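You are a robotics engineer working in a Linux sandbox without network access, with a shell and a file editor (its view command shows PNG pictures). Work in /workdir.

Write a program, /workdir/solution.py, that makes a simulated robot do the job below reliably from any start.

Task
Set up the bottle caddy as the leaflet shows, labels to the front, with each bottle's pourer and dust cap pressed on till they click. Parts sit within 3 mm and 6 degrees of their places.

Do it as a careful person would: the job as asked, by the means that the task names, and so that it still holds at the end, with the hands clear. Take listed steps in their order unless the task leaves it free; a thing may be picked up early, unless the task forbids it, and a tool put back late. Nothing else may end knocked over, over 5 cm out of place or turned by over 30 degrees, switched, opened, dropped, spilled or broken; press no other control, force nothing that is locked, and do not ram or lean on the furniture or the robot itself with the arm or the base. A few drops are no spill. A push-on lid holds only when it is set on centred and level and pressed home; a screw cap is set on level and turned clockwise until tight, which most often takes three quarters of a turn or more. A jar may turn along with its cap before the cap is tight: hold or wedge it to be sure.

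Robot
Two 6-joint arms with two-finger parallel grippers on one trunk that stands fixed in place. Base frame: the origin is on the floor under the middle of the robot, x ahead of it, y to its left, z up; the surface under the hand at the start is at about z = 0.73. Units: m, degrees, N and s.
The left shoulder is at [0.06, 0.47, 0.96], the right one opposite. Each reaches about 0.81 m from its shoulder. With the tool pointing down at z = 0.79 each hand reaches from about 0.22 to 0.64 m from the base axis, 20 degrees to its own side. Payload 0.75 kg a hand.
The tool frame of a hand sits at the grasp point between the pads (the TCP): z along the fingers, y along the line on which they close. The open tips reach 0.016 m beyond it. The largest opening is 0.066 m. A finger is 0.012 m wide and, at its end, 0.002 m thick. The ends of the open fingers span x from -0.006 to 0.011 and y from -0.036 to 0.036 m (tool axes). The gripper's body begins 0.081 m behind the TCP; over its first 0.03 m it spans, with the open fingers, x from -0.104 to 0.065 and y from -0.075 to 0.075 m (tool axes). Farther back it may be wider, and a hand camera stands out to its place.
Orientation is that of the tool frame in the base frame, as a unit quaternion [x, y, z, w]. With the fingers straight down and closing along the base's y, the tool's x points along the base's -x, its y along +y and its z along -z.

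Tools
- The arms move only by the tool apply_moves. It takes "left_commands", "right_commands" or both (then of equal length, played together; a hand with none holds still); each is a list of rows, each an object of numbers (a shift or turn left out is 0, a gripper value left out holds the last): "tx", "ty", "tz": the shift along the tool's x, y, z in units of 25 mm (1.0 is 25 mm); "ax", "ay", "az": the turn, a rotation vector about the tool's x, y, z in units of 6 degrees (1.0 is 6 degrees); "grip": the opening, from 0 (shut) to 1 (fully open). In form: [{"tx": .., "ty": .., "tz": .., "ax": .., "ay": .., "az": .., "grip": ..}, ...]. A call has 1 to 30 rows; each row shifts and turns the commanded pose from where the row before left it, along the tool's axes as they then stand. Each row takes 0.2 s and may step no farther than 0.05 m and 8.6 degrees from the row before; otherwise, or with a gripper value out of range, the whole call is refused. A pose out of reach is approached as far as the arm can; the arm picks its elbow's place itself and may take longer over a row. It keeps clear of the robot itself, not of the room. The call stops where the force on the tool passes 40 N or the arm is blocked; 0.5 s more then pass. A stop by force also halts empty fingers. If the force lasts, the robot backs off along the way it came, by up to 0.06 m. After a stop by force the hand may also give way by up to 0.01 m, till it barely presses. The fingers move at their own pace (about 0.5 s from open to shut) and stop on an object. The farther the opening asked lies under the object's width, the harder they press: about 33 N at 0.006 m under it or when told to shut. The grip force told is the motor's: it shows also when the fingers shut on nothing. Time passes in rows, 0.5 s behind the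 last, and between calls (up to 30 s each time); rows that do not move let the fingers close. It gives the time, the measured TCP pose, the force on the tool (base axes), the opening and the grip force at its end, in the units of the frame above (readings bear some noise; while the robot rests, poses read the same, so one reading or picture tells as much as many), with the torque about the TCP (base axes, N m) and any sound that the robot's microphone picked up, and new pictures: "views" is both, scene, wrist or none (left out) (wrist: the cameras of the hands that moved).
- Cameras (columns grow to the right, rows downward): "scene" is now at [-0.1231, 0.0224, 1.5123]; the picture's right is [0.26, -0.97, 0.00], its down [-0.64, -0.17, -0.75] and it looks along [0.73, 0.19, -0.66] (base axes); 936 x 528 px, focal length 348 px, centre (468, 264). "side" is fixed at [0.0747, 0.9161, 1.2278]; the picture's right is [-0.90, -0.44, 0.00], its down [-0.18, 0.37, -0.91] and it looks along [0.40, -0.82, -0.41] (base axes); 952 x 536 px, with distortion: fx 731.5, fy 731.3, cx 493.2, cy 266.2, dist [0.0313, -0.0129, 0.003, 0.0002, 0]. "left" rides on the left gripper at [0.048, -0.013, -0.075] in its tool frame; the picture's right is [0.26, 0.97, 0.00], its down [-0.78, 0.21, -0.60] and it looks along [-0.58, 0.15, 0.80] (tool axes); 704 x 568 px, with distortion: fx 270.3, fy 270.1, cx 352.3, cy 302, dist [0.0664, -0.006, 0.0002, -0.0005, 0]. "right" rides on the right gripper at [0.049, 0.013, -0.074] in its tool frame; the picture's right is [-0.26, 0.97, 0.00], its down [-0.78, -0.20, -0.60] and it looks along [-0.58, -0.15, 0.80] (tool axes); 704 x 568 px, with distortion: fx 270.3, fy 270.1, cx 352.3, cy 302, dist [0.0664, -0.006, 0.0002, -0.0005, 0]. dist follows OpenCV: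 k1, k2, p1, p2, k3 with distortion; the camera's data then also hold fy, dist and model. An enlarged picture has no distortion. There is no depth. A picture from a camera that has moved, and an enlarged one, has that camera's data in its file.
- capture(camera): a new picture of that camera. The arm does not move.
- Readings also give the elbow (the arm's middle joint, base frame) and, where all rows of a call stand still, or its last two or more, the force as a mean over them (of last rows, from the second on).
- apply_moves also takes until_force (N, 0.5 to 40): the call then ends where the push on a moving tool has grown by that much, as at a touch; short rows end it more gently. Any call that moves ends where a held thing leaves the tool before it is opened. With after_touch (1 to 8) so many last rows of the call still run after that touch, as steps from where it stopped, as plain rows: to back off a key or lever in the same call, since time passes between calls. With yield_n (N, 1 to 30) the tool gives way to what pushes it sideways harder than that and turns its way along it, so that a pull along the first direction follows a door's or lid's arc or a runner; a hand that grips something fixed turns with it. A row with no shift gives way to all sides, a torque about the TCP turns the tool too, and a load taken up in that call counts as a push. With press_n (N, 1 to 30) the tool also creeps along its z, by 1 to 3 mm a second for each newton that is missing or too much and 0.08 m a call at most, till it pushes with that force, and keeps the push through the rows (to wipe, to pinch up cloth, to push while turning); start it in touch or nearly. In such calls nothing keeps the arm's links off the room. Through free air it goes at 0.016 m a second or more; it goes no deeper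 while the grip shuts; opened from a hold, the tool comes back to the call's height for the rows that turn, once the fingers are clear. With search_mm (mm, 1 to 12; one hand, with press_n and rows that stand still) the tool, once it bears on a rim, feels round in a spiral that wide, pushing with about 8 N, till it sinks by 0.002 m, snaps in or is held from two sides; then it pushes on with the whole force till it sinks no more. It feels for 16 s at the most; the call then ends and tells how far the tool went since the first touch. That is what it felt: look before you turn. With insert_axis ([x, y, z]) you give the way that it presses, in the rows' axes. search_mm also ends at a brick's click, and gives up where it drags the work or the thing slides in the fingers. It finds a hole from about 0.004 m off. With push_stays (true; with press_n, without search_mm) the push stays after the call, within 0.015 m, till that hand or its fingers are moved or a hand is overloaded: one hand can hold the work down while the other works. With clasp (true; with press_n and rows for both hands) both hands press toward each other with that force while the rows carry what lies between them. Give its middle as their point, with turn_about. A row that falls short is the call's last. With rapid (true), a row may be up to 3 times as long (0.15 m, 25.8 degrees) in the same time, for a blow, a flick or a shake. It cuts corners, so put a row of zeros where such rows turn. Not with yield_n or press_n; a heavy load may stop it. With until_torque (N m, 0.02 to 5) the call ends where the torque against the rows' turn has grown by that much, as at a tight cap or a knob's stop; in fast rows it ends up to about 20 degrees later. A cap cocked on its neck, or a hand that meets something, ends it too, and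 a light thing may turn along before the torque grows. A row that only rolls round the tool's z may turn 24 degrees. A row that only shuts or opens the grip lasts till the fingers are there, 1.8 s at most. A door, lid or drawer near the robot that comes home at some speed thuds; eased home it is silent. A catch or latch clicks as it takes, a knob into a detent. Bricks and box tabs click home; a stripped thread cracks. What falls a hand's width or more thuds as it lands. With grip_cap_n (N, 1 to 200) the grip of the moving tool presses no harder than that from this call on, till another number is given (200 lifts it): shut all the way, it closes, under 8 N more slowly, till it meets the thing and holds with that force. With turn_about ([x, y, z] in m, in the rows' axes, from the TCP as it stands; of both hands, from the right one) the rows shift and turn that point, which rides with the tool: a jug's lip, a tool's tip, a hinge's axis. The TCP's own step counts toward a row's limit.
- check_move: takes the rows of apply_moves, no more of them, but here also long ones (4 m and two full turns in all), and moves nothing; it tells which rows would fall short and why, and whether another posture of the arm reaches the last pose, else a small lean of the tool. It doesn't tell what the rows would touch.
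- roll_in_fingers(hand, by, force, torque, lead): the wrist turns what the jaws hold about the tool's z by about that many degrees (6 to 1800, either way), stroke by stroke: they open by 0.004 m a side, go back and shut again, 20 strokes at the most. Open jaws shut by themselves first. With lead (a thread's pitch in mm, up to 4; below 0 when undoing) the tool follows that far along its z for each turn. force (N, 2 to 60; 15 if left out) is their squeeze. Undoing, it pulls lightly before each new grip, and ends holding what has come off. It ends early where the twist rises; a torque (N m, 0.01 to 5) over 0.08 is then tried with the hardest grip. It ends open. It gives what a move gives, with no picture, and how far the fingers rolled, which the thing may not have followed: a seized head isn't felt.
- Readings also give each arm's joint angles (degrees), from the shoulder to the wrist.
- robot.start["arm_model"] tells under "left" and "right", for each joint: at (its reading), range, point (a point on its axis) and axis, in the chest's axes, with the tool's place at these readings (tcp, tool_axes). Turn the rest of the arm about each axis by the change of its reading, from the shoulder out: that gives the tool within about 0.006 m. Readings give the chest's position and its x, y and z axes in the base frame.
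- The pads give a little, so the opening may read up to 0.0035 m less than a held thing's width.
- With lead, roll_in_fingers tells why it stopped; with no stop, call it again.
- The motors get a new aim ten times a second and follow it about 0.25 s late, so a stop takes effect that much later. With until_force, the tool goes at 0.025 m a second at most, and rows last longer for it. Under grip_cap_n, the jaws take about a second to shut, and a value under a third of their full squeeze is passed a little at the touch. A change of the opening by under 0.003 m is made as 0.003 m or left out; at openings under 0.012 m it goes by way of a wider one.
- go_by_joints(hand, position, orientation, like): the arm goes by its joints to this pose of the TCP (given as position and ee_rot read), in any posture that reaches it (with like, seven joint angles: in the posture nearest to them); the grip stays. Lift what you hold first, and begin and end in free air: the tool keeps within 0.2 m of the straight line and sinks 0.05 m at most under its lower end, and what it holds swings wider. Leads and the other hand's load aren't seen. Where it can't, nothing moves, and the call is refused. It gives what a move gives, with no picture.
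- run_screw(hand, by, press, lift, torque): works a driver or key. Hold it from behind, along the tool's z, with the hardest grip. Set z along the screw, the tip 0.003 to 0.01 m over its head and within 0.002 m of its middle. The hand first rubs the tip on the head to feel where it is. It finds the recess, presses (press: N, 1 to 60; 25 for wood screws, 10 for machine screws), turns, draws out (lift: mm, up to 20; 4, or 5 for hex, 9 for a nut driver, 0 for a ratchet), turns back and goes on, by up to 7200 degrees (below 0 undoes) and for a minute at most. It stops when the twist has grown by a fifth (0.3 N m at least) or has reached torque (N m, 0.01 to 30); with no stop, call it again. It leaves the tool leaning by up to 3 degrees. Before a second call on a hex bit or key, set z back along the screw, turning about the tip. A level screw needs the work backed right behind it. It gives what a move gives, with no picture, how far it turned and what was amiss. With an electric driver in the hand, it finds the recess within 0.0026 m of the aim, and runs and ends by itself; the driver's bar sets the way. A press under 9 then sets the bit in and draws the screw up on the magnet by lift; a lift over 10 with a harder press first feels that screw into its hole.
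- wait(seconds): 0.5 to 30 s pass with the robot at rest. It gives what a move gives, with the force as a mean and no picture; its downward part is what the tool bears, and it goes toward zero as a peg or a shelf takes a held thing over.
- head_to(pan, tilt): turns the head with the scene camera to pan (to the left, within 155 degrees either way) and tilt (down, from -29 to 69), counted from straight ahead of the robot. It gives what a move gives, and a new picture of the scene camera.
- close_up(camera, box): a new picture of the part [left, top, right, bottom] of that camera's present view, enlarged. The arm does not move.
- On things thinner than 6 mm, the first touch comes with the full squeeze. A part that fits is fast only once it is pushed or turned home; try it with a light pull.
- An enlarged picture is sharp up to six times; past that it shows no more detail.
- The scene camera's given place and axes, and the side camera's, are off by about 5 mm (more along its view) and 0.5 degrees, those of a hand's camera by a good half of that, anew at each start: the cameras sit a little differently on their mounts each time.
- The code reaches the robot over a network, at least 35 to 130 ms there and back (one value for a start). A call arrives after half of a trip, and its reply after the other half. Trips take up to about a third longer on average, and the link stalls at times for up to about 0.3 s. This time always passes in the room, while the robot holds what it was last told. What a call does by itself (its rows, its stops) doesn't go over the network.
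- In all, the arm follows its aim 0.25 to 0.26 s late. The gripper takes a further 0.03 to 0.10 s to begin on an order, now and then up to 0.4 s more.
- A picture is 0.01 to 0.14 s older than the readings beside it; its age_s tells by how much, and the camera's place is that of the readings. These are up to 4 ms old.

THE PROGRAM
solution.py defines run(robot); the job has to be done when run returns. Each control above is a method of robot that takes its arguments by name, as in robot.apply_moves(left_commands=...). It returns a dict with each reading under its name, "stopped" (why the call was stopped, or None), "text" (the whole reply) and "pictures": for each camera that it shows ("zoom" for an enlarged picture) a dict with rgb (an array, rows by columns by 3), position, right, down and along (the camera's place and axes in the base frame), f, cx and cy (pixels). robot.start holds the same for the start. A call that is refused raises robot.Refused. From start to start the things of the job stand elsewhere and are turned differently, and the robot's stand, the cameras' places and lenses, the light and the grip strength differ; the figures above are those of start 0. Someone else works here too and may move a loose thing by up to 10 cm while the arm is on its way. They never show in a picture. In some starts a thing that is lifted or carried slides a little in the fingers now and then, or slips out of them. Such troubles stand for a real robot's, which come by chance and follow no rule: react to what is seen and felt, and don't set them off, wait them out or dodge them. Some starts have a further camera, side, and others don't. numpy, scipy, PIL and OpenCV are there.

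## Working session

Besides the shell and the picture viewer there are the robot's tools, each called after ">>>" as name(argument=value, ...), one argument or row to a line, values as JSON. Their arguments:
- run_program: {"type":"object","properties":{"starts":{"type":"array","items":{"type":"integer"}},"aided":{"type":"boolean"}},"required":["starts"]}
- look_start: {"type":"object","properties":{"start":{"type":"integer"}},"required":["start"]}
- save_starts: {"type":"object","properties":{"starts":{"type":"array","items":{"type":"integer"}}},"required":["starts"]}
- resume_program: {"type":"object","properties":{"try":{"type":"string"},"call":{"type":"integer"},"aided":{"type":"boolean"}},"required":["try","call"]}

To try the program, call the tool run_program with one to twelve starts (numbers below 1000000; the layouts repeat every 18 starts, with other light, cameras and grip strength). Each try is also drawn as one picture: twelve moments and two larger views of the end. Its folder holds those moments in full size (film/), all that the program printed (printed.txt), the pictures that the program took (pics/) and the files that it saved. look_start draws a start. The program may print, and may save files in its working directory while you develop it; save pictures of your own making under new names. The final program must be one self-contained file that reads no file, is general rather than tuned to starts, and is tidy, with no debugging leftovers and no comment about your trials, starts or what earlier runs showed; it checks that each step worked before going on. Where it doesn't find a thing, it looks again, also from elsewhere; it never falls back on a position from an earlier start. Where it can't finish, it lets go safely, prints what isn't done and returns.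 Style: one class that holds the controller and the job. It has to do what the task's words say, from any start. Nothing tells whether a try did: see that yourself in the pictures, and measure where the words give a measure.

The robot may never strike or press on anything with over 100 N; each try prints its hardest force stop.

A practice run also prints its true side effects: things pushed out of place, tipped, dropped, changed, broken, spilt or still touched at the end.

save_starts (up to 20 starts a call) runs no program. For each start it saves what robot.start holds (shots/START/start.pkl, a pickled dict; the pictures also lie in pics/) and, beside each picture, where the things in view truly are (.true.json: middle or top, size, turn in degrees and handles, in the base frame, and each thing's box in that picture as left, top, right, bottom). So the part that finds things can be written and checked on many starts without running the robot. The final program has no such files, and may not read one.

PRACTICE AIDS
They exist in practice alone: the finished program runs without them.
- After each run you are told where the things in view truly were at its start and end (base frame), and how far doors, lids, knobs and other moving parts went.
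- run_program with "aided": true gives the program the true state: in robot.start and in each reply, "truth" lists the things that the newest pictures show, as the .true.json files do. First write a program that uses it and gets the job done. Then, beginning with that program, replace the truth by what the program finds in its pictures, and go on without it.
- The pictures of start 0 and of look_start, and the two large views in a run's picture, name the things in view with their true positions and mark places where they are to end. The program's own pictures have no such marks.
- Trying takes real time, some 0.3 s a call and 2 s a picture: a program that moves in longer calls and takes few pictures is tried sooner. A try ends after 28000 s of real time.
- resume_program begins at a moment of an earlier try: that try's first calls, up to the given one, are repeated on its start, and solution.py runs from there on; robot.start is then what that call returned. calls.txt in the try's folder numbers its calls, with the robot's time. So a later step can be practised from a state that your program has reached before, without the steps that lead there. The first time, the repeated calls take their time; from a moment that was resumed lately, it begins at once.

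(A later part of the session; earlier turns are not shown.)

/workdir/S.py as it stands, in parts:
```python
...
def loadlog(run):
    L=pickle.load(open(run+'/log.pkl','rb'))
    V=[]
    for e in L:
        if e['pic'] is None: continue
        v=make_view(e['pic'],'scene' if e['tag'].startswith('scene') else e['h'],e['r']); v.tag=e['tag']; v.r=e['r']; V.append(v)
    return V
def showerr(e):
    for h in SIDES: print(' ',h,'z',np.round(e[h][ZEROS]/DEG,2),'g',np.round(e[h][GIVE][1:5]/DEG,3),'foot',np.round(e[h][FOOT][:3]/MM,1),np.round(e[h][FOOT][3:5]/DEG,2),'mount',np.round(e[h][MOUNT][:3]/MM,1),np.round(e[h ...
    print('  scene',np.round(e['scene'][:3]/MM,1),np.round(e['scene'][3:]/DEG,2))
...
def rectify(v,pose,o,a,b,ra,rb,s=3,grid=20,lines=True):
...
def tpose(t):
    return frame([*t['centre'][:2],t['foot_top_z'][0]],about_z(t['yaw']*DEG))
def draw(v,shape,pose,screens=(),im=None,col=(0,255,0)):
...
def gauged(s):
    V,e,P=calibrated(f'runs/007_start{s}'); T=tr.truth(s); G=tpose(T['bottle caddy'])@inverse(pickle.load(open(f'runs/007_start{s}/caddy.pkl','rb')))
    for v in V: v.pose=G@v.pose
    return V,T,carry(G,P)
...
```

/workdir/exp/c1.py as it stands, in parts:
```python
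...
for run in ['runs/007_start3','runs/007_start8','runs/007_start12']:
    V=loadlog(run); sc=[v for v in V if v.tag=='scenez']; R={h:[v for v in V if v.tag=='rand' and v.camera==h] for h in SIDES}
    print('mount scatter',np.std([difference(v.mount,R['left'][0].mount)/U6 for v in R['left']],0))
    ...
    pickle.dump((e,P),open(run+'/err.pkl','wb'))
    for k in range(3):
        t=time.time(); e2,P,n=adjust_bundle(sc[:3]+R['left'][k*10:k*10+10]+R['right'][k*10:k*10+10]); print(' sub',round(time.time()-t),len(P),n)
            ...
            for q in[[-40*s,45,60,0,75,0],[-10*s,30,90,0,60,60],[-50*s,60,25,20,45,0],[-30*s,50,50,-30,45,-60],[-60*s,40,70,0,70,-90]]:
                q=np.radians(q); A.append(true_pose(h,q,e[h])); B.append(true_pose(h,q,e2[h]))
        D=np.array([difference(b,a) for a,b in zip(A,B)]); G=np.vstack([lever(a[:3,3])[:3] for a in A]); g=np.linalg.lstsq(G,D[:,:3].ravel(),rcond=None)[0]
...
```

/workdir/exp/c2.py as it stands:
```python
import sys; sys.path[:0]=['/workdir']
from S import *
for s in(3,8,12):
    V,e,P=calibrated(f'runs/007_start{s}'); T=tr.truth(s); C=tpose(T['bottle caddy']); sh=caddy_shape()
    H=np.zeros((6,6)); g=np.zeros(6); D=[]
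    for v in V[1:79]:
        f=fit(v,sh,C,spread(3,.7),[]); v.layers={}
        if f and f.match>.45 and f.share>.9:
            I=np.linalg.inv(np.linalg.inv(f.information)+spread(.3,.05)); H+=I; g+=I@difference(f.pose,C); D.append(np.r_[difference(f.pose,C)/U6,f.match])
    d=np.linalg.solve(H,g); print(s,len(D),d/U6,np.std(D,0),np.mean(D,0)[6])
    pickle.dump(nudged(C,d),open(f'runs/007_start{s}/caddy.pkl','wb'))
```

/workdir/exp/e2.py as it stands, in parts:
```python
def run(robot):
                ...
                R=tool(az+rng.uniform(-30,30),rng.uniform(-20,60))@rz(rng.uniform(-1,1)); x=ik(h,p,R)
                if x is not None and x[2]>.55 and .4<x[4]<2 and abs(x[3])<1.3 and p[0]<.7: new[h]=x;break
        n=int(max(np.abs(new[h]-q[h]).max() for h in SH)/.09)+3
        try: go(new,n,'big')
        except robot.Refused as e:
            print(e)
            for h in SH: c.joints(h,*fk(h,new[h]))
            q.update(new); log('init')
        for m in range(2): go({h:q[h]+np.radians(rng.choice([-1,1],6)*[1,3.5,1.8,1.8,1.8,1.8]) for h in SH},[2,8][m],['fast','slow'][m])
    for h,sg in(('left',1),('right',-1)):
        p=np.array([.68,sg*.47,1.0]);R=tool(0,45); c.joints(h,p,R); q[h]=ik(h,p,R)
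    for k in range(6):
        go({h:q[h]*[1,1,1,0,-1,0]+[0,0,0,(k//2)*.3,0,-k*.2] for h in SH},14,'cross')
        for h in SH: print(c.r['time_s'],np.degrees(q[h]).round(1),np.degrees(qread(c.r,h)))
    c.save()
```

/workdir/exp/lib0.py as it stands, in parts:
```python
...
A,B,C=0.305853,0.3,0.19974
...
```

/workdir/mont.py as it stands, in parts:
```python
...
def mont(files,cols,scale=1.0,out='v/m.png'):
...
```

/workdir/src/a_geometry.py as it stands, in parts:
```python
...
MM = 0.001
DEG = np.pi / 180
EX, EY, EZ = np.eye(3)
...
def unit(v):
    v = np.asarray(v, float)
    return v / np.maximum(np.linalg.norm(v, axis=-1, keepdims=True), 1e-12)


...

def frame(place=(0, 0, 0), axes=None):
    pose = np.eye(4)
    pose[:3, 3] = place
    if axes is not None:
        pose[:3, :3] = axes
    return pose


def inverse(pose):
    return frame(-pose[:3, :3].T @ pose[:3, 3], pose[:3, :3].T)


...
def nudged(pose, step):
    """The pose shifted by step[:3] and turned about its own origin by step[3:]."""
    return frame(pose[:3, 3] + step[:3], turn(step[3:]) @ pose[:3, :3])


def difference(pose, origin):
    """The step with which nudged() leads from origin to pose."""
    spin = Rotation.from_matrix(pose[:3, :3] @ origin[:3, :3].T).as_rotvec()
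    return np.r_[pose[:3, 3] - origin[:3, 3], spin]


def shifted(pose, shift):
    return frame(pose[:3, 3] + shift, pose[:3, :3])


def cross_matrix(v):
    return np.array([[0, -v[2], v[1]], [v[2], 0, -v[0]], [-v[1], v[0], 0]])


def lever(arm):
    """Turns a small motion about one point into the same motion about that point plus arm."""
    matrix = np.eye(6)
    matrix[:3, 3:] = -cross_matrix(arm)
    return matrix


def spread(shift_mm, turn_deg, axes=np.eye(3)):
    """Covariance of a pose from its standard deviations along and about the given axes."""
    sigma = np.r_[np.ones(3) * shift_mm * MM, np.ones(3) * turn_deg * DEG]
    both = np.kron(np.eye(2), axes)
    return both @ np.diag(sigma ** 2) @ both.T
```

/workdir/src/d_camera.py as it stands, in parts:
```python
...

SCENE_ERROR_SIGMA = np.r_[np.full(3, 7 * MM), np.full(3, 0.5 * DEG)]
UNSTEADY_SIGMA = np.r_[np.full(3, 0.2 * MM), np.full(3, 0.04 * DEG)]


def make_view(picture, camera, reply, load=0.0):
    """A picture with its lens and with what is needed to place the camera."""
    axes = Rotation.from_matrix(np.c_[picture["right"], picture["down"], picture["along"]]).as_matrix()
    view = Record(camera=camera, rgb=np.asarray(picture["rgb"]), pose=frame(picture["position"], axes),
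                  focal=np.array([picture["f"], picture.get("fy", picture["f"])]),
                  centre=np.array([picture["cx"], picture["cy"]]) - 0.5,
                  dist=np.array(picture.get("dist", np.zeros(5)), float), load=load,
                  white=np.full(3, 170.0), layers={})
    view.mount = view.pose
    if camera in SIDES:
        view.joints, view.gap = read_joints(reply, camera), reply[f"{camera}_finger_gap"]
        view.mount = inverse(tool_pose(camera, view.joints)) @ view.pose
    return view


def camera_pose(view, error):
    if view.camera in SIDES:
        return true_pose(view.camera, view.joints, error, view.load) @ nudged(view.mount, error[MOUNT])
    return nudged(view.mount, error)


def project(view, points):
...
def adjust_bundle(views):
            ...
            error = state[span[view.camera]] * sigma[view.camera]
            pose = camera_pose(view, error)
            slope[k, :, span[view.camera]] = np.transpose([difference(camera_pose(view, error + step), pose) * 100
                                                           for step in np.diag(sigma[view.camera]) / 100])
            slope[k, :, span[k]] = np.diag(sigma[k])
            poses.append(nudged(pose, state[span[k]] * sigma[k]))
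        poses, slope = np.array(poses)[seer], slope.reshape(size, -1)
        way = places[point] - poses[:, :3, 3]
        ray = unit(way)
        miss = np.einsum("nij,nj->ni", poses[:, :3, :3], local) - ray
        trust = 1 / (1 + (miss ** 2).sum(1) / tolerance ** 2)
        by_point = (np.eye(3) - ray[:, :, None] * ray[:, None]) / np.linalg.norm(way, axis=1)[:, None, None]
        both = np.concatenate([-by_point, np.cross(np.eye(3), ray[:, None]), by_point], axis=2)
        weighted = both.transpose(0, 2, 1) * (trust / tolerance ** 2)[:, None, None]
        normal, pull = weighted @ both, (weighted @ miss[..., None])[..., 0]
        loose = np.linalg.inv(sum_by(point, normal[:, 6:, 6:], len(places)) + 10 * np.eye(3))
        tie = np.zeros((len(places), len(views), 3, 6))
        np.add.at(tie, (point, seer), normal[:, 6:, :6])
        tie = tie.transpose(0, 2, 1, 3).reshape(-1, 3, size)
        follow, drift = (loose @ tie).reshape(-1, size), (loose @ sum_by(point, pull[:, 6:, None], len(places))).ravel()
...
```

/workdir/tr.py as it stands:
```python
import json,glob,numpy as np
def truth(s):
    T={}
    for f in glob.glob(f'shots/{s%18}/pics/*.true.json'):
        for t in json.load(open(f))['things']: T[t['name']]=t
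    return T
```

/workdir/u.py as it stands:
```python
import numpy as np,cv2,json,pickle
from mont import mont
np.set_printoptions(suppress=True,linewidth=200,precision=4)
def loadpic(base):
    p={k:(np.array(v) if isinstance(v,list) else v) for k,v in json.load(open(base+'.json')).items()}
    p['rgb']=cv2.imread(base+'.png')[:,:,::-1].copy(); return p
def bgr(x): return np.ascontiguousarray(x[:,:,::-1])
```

```bash
cd /workdir; python3 - <<'E'
s=open('/workdir/src/d_camera.py').read()
s=s.replace("        ray = unit(way)\n","        ray, distance = unit(way), np.linalg.norm(way, axis=1)\n").replace("trust = 1 / (1 +","trust = (distance > 0.08) / (1 +").replace("np.linalg.norm(way, axis=1)[:, None, None]","distance[:, None, None]")
open('/workdir/src/d_camera.py','w').write(s)
E
time python3 exp/c4.py
```

```text
3 left      cost 1311 foot [-8.7  1.7 -0.5] shift [0. 0. 0.] g [-0. -0.  0. -0.] 
3 left g    cost 1299 foot [-9.2  1.9 -0.3] shift [0. 0. 0.] g [-0.013  0.003  0.017 -0.014] 
3 left s    cost 253 foot [ 5.9 -0.4 -1.1] shift [-14.2   1.2   0.4] g [-0.006 -0.004  0.002 -0.004] 
3 left sg   cost 197 foot [ 5.7  0.7 -1.2] shift [-13.9   0.2   0.4] g [ 0.004 -0.005 -0.015  0.001] 
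3 right      cost 359 foot [ 6.5 -2.5  0.9] shift [0. 0. 0.] g [ 0. -0. -0.  0.] 
3 right g    cost 303 foot [ 6.7 -2.3  0.9] shift [0. 0. 0.] g [ 0.013 -0.077  0.001  0.051] 
3 right s    cost 163 foot [1.4 2.9 1.4] shift [ 5.4 -5.1 -0.1] g [-0. -0.  0. -0.] 
3 right sg   cost 160 foot [1.5 2.8 1.4] shift [ 5.3 -5.1 -0. ] g [ 0.    -0.004  0.057  0.021] 
8 left      cost 193 foot [-1.3 -2.1  0.9] shift [0. 0. 0.] g [-0. -0. -0. -0.] 
8 left g    cost 190 foot [-1.4 -2.1  0.9] shift [0. 0. 0.] g [-0.003  0.013  0.012 -0.019] 
8 left s    cost 186 foot [-3.3 -1.1  3.1] shift [ 2.  -1.  -2.2] g [-0.  0. -0. -0.] 
8 left sg   cost 182 foot [-3.4 -1.2  3.4] shift [ 2.  -0.9 -2.4] g [-0.003  0.015  0.018 -0.029] 
8 right      cost 180 foot [-1.8  0.6  2.6] shift [0. 0. 0.] g [ 0. -0. -0. -0.] 
8 right g    cost 163 foot [-1.9  0.5  2.6] shift [0. 0. 0.] g [-0.007  0.028  0.03  -0.062] 
8 right s    cost 149 foot [-6.4 -1.5  2.2] shift [4.7 2.2 0.4] g [-0. -0.  0. -0.] 
8 right sg   cost 141 foot [-6.7 -1.7  2.7] shift [ 4.9  2.3 -0.1] g [-0.006  0.019  0.013 -0.045] 
12 left      cost 168 foot [-0.9 -1.   0.1] shift [0. 0. 0.] g [-0. -0.  0. -0.] 
12 left g    cost 161 foot [-0.7 -1.2 -0.1] shift [0. 0. 0.] g [ 0.002  0.007 -0.035 -0.069] 
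12 left s    cost 149 foot [ 1.4 -5.1 -0.4] shift [-2.   4.1  0.5] g [-0. -0.  0. -0.] 
12 left sg   cost 143 foot [ 1.8 -5.2 -0.9] shift [-2.3  4.   0.8] g [ 0.001  0.009 -0.038 -0.071] 
12 right      cost 215 foot [ 1.4 -4.2 -2.3] shift [0. 0. 0.] g [ 0.  0. -0. -0.] 
12 right g    cost 210 foot [ 1.5 -4.  -2.4] shift [0. 0. 0.] g [ 0.005 -0.005  0.009 -0.01 ] 
12 right s    cost 144 foot [-1.6 -2.8 -1.4] shift [ 2.9 -1.4 -0.9] g [-0. -0.  0.  0.] 
12 right sg   cost 134 foot [-1.5 -2.3 -1.2] shift [ 3.  -1.7 -1.1] g [ 0.004  0.017  0.052 -0.004] 
real	3m18.586s
user	4m17.232s
sys	0m6.807s
```

```bash
cd /workdir; cat > src/c_arm.py <<'E'


# ---------------------------------------------------------------- the arms
# The functions here take one set of joint angles (or one pose) or a whole stack of them.

SIDES = {"left": 1, "right": -1}
SHOULDER = {hand: np.array([0.06, 0.47 * side, 0.96]) for hand, side in SIDES.items()}
UPPER_ARM, FOREARM, WRIST_TO_TCP = 0.305853, 0.3, 0.19974
ELBOW_CRANK = np.arctan2(0.05955, 0.3)
# The ranges that are used: inside the joints' limits, and short of a straight elbow or wrist.
JOINT_LOW = np.array([-110, -60, 24, -150, 18, -166]) * DEG
JOINT_HIGH = np.array([110, 66, 160, 150, 119, 166]) * DEG
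STIFFNESS = np.array([43, 265, 227, 78, 37, 10.4])
# How an arm differs from its readings: the joints' zeros, a shift of the tool, the camera's mount.
ZEROS, SHIFT, MOUNT = slice(0, 6), slice(6, 9), slice(9, 15)
ARM_ERROR_SIGMA = np.repeat([1.5 * DEG, 3 * DEG, 8 * MM, 3 * MM, 0.3 * DEG], 3)


def about(axis, angle):
    cross, angle = cross_matrix(axis), np.asarray(angle)[..., None, None]
    return np.eye(3) + np.sin(angle) * cross + (1 - np.cos(angle)) * (cross @ cross)


def tool_axes(heading, tilt):
    """The fingers point down, leaning by tilt toward the heading."""
    return about(EZ, heading) @ about(EY, np.pi - tilt)


def posture(hand, degrees):
    """Joint angles of either arm from those of the right one."""
    return np.array(degrees) * DEG * np.array([1, 0, 0, 1, 0, 1]).choose([1, -SIDES[hand]])


def linkage(hand, q):
    """The tool's pose, a point on each joint's axis, and the axes."""
    q = np.moveaxis(q, -1, 0)
    plane = about(EZ, q[0])
    elbow = SHOULDER[hand] + UPPER_ARM * (plane @ about(EY, q[1] + ELBOW_CRANK))[..., 2]
    forearm = plane @ about(EY, q[1] + q[2]) @ about(EZ, q[3])
    wrist = elbow + FOREARM * forearm[..., 2]
    axes = forearm @ about(EY, q[4]) @ about(EZ, q[5])
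    shoulder = np.broadcast_to(SHOULDER[hand], elbow.shape)
    return (frame(wrist + WRIST_TO_TCP * axes[..., 2], axes),
            np.stack([shoulder, shoulder, elbow, wrist, wrist, wrist], -2),
            np.stack([plane[..., 2], plane[..., 1], plane[..., 1], forearm[..., 2], forearm[..., 1], axes[..., 2]], -2))


def tool_pose(hand, q):
    return linkage(hand, q)[0]


def joints_for(hand, pose):
    """Inverse kinematics, elbow up; toward a pose out of reach the arm is stretched."""
    axes = pose[..., :3, :3]
    x, y, z = np.moveaxis(pose[..., :3, 3] - WRIST_TO_TCP * axes[..., 2] - SHOULDER[hand], -1, 0)
    bend = np.arccos(np.clip((x * x + y * y + z * z - UPPER_ARM ** 2 - FOREARM ** 2) / (2 * UPPER_ARM * FOREARM), -1, 1))
    lean = np.arctan2(np.hypot(x, y), z) - np.arctan2(FOREARM * np.sin(bend), UPPER_ARM + FOREARM * np.cos(bend))
    rest = np.swapaxes(about(EZ, np.arctan2(y, x)) @ about(EY, lean + bend), -1, -2) @ axes
    return np.stack([np.arctan2(y, x), lean - ELBOW_CRANK, bend + ELBOW_CRANK,
                     np.arctan2(rest[..., 1, 2], rest[..., 0, 2]), np.arccos(np.clip(rest[..., 2, 2], -1, 1)),
                     np.arctan2(rest[..., 2, 1], -rest[..., 2, 0])], -1)


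def joint_room(q):
    return np.minimum(q - JOINT_LOW, JOINT_HIGH - q).min(-1)


def weight_torques(hand, q, load, links=1.0):
    """What a load (N) at the TCP and the links' own weight put on each joint."""
    pose, points, axes = linkage(hand, q)
    _, shoulder, elbow, wrist = np.moveaxis(points, -2, 0)[:4]
    weights = [(1, 8 * links, (shoulder + elbow) / 2), (2, 7 * links, (elbow + wrist) / 2),
               (5, 9 * links, wrist + 0.07 * pose[..., :3, 2]), (5, load, pose[..., :3, 3])]
    return sum(weight * ((place[..., None, :] - points) * np.cross(axes, EZ)).sum(-1) * (np.arange(6) <= last)
               for last, weight, place in weights)


def read_pose(reply, hand):
    return frame(reply[f"{hand}_position"], Rotation.from_quat(reply[f"{hand}_ee_rot"]).as_matrix())


def true_joints(hand, reading, error):
    return joints_for(hand, shifted(reading, error[SHIFT])) + error[ZEROS]


def reading_at(hand, q, error):
    """The pose that the robot reads when its joints truly stand at q."""
    return shifted(tool_pose(hand, q - error[ZEROS]), -error[SHIFT])
E
python3 - <<'E'
s=open('/workdir/src/a_geometry.py').read()
s=s.replace('''def frame(place=(0, 0, 0), axes=None):
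    pose = np.eye(4)
    pose[:3, 3] = place
    if axes is not None:
        pose[:3, :3] = axes
    return pose''','''def frame(place=(0, 0, 0), axes=np.eye(3)):
    pose = np.zeros((*np.broadcast_shapes(np.shape(place)[:-1], axes.shape[:-2]), 4, 4))
    pose[..., :3, :3], pose[..., :3, 3], pose[..., 3, 3] = axes, place, 1
    return pose''').replace("return frame(pose[:3, 3] + shift, pose[:3, :3])","return frame(pose[..., :3, 3] + shift, pose[..., :3, :3])")
open('/workdir/src/a_geometry.py','w').write(s)
s=open('/workdir/src/d_camera.py').read()
s=s.replace("camera, reply, load=0.0","camera, reply").replace(" load=load,\n                  white"," white")
s=s.replace('''view.joints, view.gap = read_joints(reply, camera), reply''','''view.reading, view.gap = read_pose(reply, camera), reply''').replace("inverse(tool_pose(camera, view.joints))","inverse(view.reading)")
s=s.replace("true_pose(view.camera, view.joints, error, view.load)","tool_pose(view.camera, true_joints(view.camera, view.reading, error))")
s=s.replace("np.r_[np.full(3, 7 * MM), np.full(3, 0.5 * DEG)]","np.repeat([7 * MM, 0.5 * DEG], 3)").replace("np.r_[np.full(3, 0.2 * MM), np.full(3, 0.04 * DEG)]","np.repeat([0.15 * MM, 0.03 * DEG], 3)")
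open('/workdir/src/d_camera.py','w').write(s)
s=open('/workdir/S.py').read()
s=s.replace("'g',np.round(e[h][GIVE][1:5]/DEG,3),'foot',np.round(e[h][FOOT][:3]/MM,1),np.round(e[h][FOOT][3:5]/DEG,2)","'shift',np.round(e[h][SHIFT]/MM,1)").replace("about_z(","about(EZ,")
open('/workdir/S.py','w').write(s)
s=open('/workdir/exp/c1.py').read()
s=s.replace("true_pose(h,q,e[h])","tool_pose(h,true_joints(h,tool_pose(h,q),e[h]))").replace("true_pose(h,q,e2[h])","tool_pose(h,true_joints(h,tool_pose(h,q),e2[h]))").replace("v.camera==h]","v.camera==h and v.r[h+'_joint angles'][5]>17]").replace("range(3)","range(2)")
open('/workdir/exp/c1.py','w').write(s)
E
python3 exp/c1.py
sed -i "s/for v in V\[1:79\]:/for v in [v for v in V[1:79] if v.camera=='scene' or v.r[v.camera+'_joint angles'][5]>17]:/" exp/c2.py; python3 exp/c2.py
```

```text
mount scatter [0.1402 0.1915 0.1621 0.0679 0.0579 0.0445]
runs/007_start3 20.989953994750977 911 {'left': np.int64(24), 'right': np.int64(27), 'scene': np.int64(6)}
  left z [ 0.26 -0.35  0.11 -0.68 -4.6  -1.31] shift [-11.4  -2.1   1.5] mount [ 0.2  1.  -0.6] [ 0.21  0.13 -0.02]
  right z [-1.4  -0.28 -0.3   4.04  1.45  1.35] shift [ 6.1 -5.3  1.3] mount [ 0.5  1.8 -3.4] [-0.11  0.05  0.  ]
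  scene [ 0.  -2.5 -0.7] [ 0.25 -0.52 -0.25]
 sub 6 499 {'left': np.int64(9), 'right': np.int64(8), 'scene': np.int64(3)}
    gauge rot [-0.07 -0.02 -0.14] resid mm [0.7 0.8 0.7 0.8 0.7 0.7 0.6 0.9 0.6 0.9] deg 0.23
 sub 6 528 {'left': np.int64(10), 'right': np.int64(10), 'scene': np.int64(3)}
    gauge rot [-0.02  0.01 -0.04] resid mm [0.1 0.1 0.2 0.1 0.2 0.2 0.1 0.2 0.1 0.2] deg 0.05
mount scatter [0.1542 0.2032 0.1688 0.0842 0.0744 0.0397]
runs/007_start8 18.842509031295776 906 {'left': np.int64(23), 'right': np.int64(25), 'scene': np.int64(5)}
  left z [-0.7   0.02  0.24  2.31  0.3   4.47] shift [3.4 1.4 2.5] mount [ 2.9  2.9 -3.5] [ 0.02 -0.04  0.01]
  right z [ 0.5   0.16  0.01 -1.31  1.08 -0.74] shift [6.5 3.8 3. ] mount [2.9 1.  3. ] [ 0.05  0.12 -0.01]
  scene [ 8.5  3.6 -1.9] [ 0.46 -0.7   0.25]
 sub 6 442 {'left': np.int64(9), 'right': np.int64(9), 'scene': np.int64(3)}
    gauge rot [-0.02  0.05 -0.16] resid mm [0.3 0.2 0.4 0.4 0.3 0.5 0.5 2.4 0.3 0.6] deg 0.16
 sub 6 474 {'left': np.int64(10), 'right': np.int64(9), 'scene': np.int64(3)}
    gauge rot [-0.03  0.08 -0.15] resid mm [0.3 0.5 0.4 0.3 0.5 0.3 0.3 2.8 0.3 0.5] deg 0.15
mount scatter [0.1456 0.1648 0.1379 0.0724 0.0675 0.0468]
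runs/007_start12 18.456410884857178 890 {'left': np.int64(24), 'right': np.int64(26), 'scene': np.int64(6)}
  left z [ 0.75 -0.08  0.05 -2.44 -0.55 -0.93] shift [-2.7  0.5 -0.1] mount [ 1.9  2.6 -4.4] [ 0.18 -0.15 -0.04]
  right z [-0.28  0.3  -0.78  0.88  2.3  -3.16] shift [ 2.6 -2.6 -2.9] mount [ 1.8 -0.6 -3.4] [-0.27  0.34 -0.02]
  scene [-0.4  3.8  2. ] [0.51 0.31 0.18]
 sub 5 482 {'left': np.int64(10), 'right': np.int64(9), 'scene': np.int64(3)}
    gauge rot [-0.08  0.02 -0.08] resid mm [0.4 0.4 0.5 0.4 0.6 0.4 0.2 0.8 0.4 0.5] deg 0.11
 sub 5 550 {'left': np.int64(10), 'right': np.int64(9), 'scene': np.int64(3)}
    gauge rot [ 0.01 -0.   -0.05] resid mm [0.2 0.2 0.2 0.2 0.2 0.2 0.2 0.2 0.2 0.3] deg 0.08
3 35 [ 5.1062 -2.47    2.5809 -0.0806 -0.0213  0.0488] [0.5193 0.5925 0.6912 0.1348 0.1007 0.0955 0.0912] 0.7052162766275698
8 38 [ 1.5391  3.9395  1.5467 -0.0194  0.1377  0.2295] [0.7654 0.8934 1.011  0.0652 0.1095 0.0987 0.0892] 0.7211853940239705
12 40 [-1.0606 -1.9828 -1.7645  0.0793  0.0195  0.0019] [0.3863 0.4874 0.7124 0.085  0.0824 0.0756 0.0854] 0.7463958437198345
```

```bash
cd /workdir; cat > exp/c5.py <<'E'
import sys; sys.path[:0]=['/workdir']
from S import *
rng=np.random.default_rng(0); V=loadlog('runs/007_start8'); v=[v for v in V if v.camera=='right'][0]; del V
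clouds=[]
for s in(3,8,12):
    P=pickle.load(open(f'runs/007_start{s}/err.pkl','rb'))[1]; P=P[(abs(P[:,1])<1)&(P[:,0]<1)&(P[:,2]>.7)][::3]
    clouds+=[P,P*[1,-1,1]]
h='right'; Q=np.radians(rng.uniform([5,-25,30,-90,28,-155],[70,55,135,90,112,155],(40000,6))); T=tool_pose(h,Q)
body=np.array([[0,0,16],[-113,0,-100],[65,0,-80],[0,75,-80],[0,-75,-80]])*MM; B=body@T[:,:3,:3].transpose(0,2,1)+T[:,None,:3,3]
ok=(B[...,2].min(1)>.925)&(T[:,2,3]<1.12)&(B[...,0].max(1)<.6)&(T[:,0,3]>.25)&(T[:,2,2]<-.25); Q=Q[ok][:1500]; T=T[ok][:1500]; print(len(Q))
def slope(T,M): 
    f=lambda e:tool_pose(h,true_joints(h,T,e))@(nudged(M,e[MOUNT]) if M is not None else np.eye(4)); p=f(np.zeros(15))
    A=np.transpose([difference(f(s),p)*100 for s in np.diag(ARM_ERROR_SIGMA)/100]); c=p[:3,3]-[.65,0,.8]
    return np.c_[A,lever(c)*.05,np.r_[c,0,0,0]*.02]
I=np.zeros((len(Q),len(clouds),22,22)); cnt=np.zeros((len(Q),len(clouds)))
for i,t in enumerate(T):
    v.pose=t@v.mount; A=slope(t,v.mount)
    for k,P in enumerate(clouds):
        px=project(v,P); d=P-v.pose[:3,3]; r=np.linalg.norm(d,axis=1); u=d/r[:,None]
        m=(px>5).all(1)&(px<[699,560]).all(1)&((px[:,1]<230)|(abs(px[:,0]-350)<70+(px[:,1]-230)*.3))&(r<.6)&(u@[.9,0,-.43]>.6)
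        if m.sum()<25: continue
        u=u[m]; J=np.concatenate([-(np.eye(3)-u[:,:,None]*u[:,None])/r[m,None,None],np.cross(np.eye(3),u[:,None])],2).reshape(-1,6)
        I[i,k]=A.T@np.linalg.inv(np.linalg.inv(J.T@J/.0012**2)+spread(.15,.03))@A; cnt[i,k]=m.sum()
W=[]
for _ in range(300):
    t=frame([rng.uniform(.3,.65),rng.uniform(-.35,.2),rng.uniform(.74,.9)],tool_axes(rng.uniform(-1.2,2),rng.uniform(0,1.1)))
    if joint_room(joints_for(h,t))>.1: W+=[slope(t,None)*[[1],[1],[1],[.12],[.12],[.12]],(lever(t[:3,3]+.04*t[:3,2]-(t@v.mount)[:3,3])@slope(t,v.mount)-slope(t,None))[:3]*2]
n=len(W)/2; W=np.vstack(W); W=W.T@W/n
for N in(8,10,12):
    S=list(rng.choice(len(Q),N))
    for it in range(3*N):
        S.pop(0); H=np.eye(22)+I[S].sum(0); c=np.einsum('ikab,ba->i',np.linalg.inv(H+I),W)/len(clouds); c[S]=9; c[cnt.min(1)<25]=9; S.append(c.argmin())
    print(N,np.sqrt(c.min())/MM)
    if N>8:
      for i in sorted(S,key=lambda i:Q[i,5]): print(tuple(int(x) for x in np.round(Q[i]/DEG)),np.round(T[i,:3,3],2),cnt[i].min())
E
time python3 exp/c5.py
```

```text
1500
8 0.8339215402291734
10 0.7965930813093934
(61, 41, 66, -65, 43, -143) [0.49 0.04 0.96] 160.0
(47, 40, 68, -61, 63, -140) [ 0.57 -0.15  0.95] 34.0
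(10, 0, 121, 51, 30, -78) [ 0.47 -0.31  0.96] 112.0
(14, 28, 87, 68, 82, -20) [ 0.46 -0.18  0.99] 135.0
(42, 39, 65, -46, 89, -7) [ 0.52 -0.24  0.95] 46.0
(67, 54, 42, -66, 104, 10) [ 0.43 -0.06  0.99] 162.0
(64, 0, 117, -86, 29, 10) [ 0.35 -0.08  1.04] 71.0
(51, 46, 49, -58, 53, 21) [ 0.58 -0.03  1.01] 138.0
(39, -18, 133, 13, 29, 85) [ 0.32 -0.23  0.98] 103.0
(41, 50, 35, 31, 76, 93) [0.47 0.02 0.98] 31.0
12 0.7656205409809268
(47, 40, 68, -61, 63, -140) [ 0.57 -0.15  0.95] 34.0
(32, 17, 78, -2, 33, -116) [ 0.57 -0.16  1.08] 128.0
(60, 54, 39, -57, 82, -116) [ 0.51 -0.04  0.96] 73.0
(48, -12, 134, -44, 30, -53) [ 0.35 -0.25  0.96] 97.0
(14, 28, 87, 68, 82, -20) [ 0.46 -0.18  0.99] 135.0
(42, 39, 65, -46, 89, -7) [ 0.52 -0.24  0.95] 46.0
(19, 5, 122, 80, 34, -3) [ 0.45 -0.22  0.96] 162.0
(67, 54, 42, -66, 104, 10) [ 0.43 -0.06  0.99] 162.0
(64, 0, 117, -86, 29, 10) [ 0.35 -0.08  1.04] 71.0
(51, 48, 39, 28, 85, 66) [0.36 0.05 0.96] 34.0
(51, 41, 72, -76, 55, 80) [ 0.57 -0.1   0.95] 69.0
(64, 18, 102, -60, 31, 95) [ 0.38 -0.03  0.95] 176.0
real	0m14.443s
user	0m14.103s
sys	0m0.524s
```

```bash
cd /workdir; python3 - <<'E'
import sys; sys.path[:0]=['/workdir']
from S import *
V,T,P=gauged(8); print([ (n,t['centre'],t['size'],t['yaw']) for n,t in T.items() if 'leaf' in n or 'instr' in n or 'sheet' in n or t['size'][0]>.35 or t['size'][1]>.35])
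m=(abs(P[:,1]+.14)<.19)&(P[:,2]>.76)&(P[:,0]>.6)&(P[:,0]<.85)&(P[:,2]<1); X=P[m]
for _ in range(4):
    c=X.mean(0); n=np.linalg.svd(X-c)[2][2]; d=(X-c)@n; X=X[abs(d)<2.5*d.std()]
n*=-np.sign(n[0]); print(c,n,np.degrees(np.arcsin(n[2])),d.std())
x=unit(np.cross(EZ,n)); up=np.cross(n,x); o=c-up*(c[2]-.73)/up[2]; L=frame(o,np.c_[x,np.cross(EZ,x),EZ]); print(o)
C=tpose(T['bottle caddy'])
print([ (k,d['arm_model']['left'][k]) for d in[pickle.load(open('shots/0/start.pkl','rb'))] for k in d['arm_model']['left']][0][1][:2])
V3,T3,_=gauged(3); C3=tpose(T3['bottle caddy'])
ims=[rectify(V[3],frame(o),[0,0,0],x,up,(-260,260),(330,-30),1.2,20,False),
 rectify(V3[5],C3,[0,24,0],EX,EZ,(-70,70),(45,-40),4.5,5),
 rectify(V3[5],C3,[0,34.3,0],EX,EZ,(60,200),(45,-50),4.5,5),
 rectify(V3[0],np.eye(4),[0,0,833],-EY,EX,(-620,620),(600,-200),.5,50),
 rectify(V3[153],np.eye(4),[0,0,833],-EY,EX,(-620,620),(600,-200),.5,50),
 rectify(V3[162],np.eye(4),[0,0,833],-EY,EX,(-620,620),(600,-200),.5,50)]
mont(ims,3,1,'v/a.png')
E
```

```text
[('leaflet', [0.757, -0.144, 0.863], [0.42, 0.193, 0.265], -96.0)]
[ 0.7521 -0.1198  0.89  ] [-0.8613  0.0943  0.4992] 29.94903741783152 0.0005384830183722809
[ 0.6604 -0.1098  0.73  ]
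[27.18, 4.65]
```

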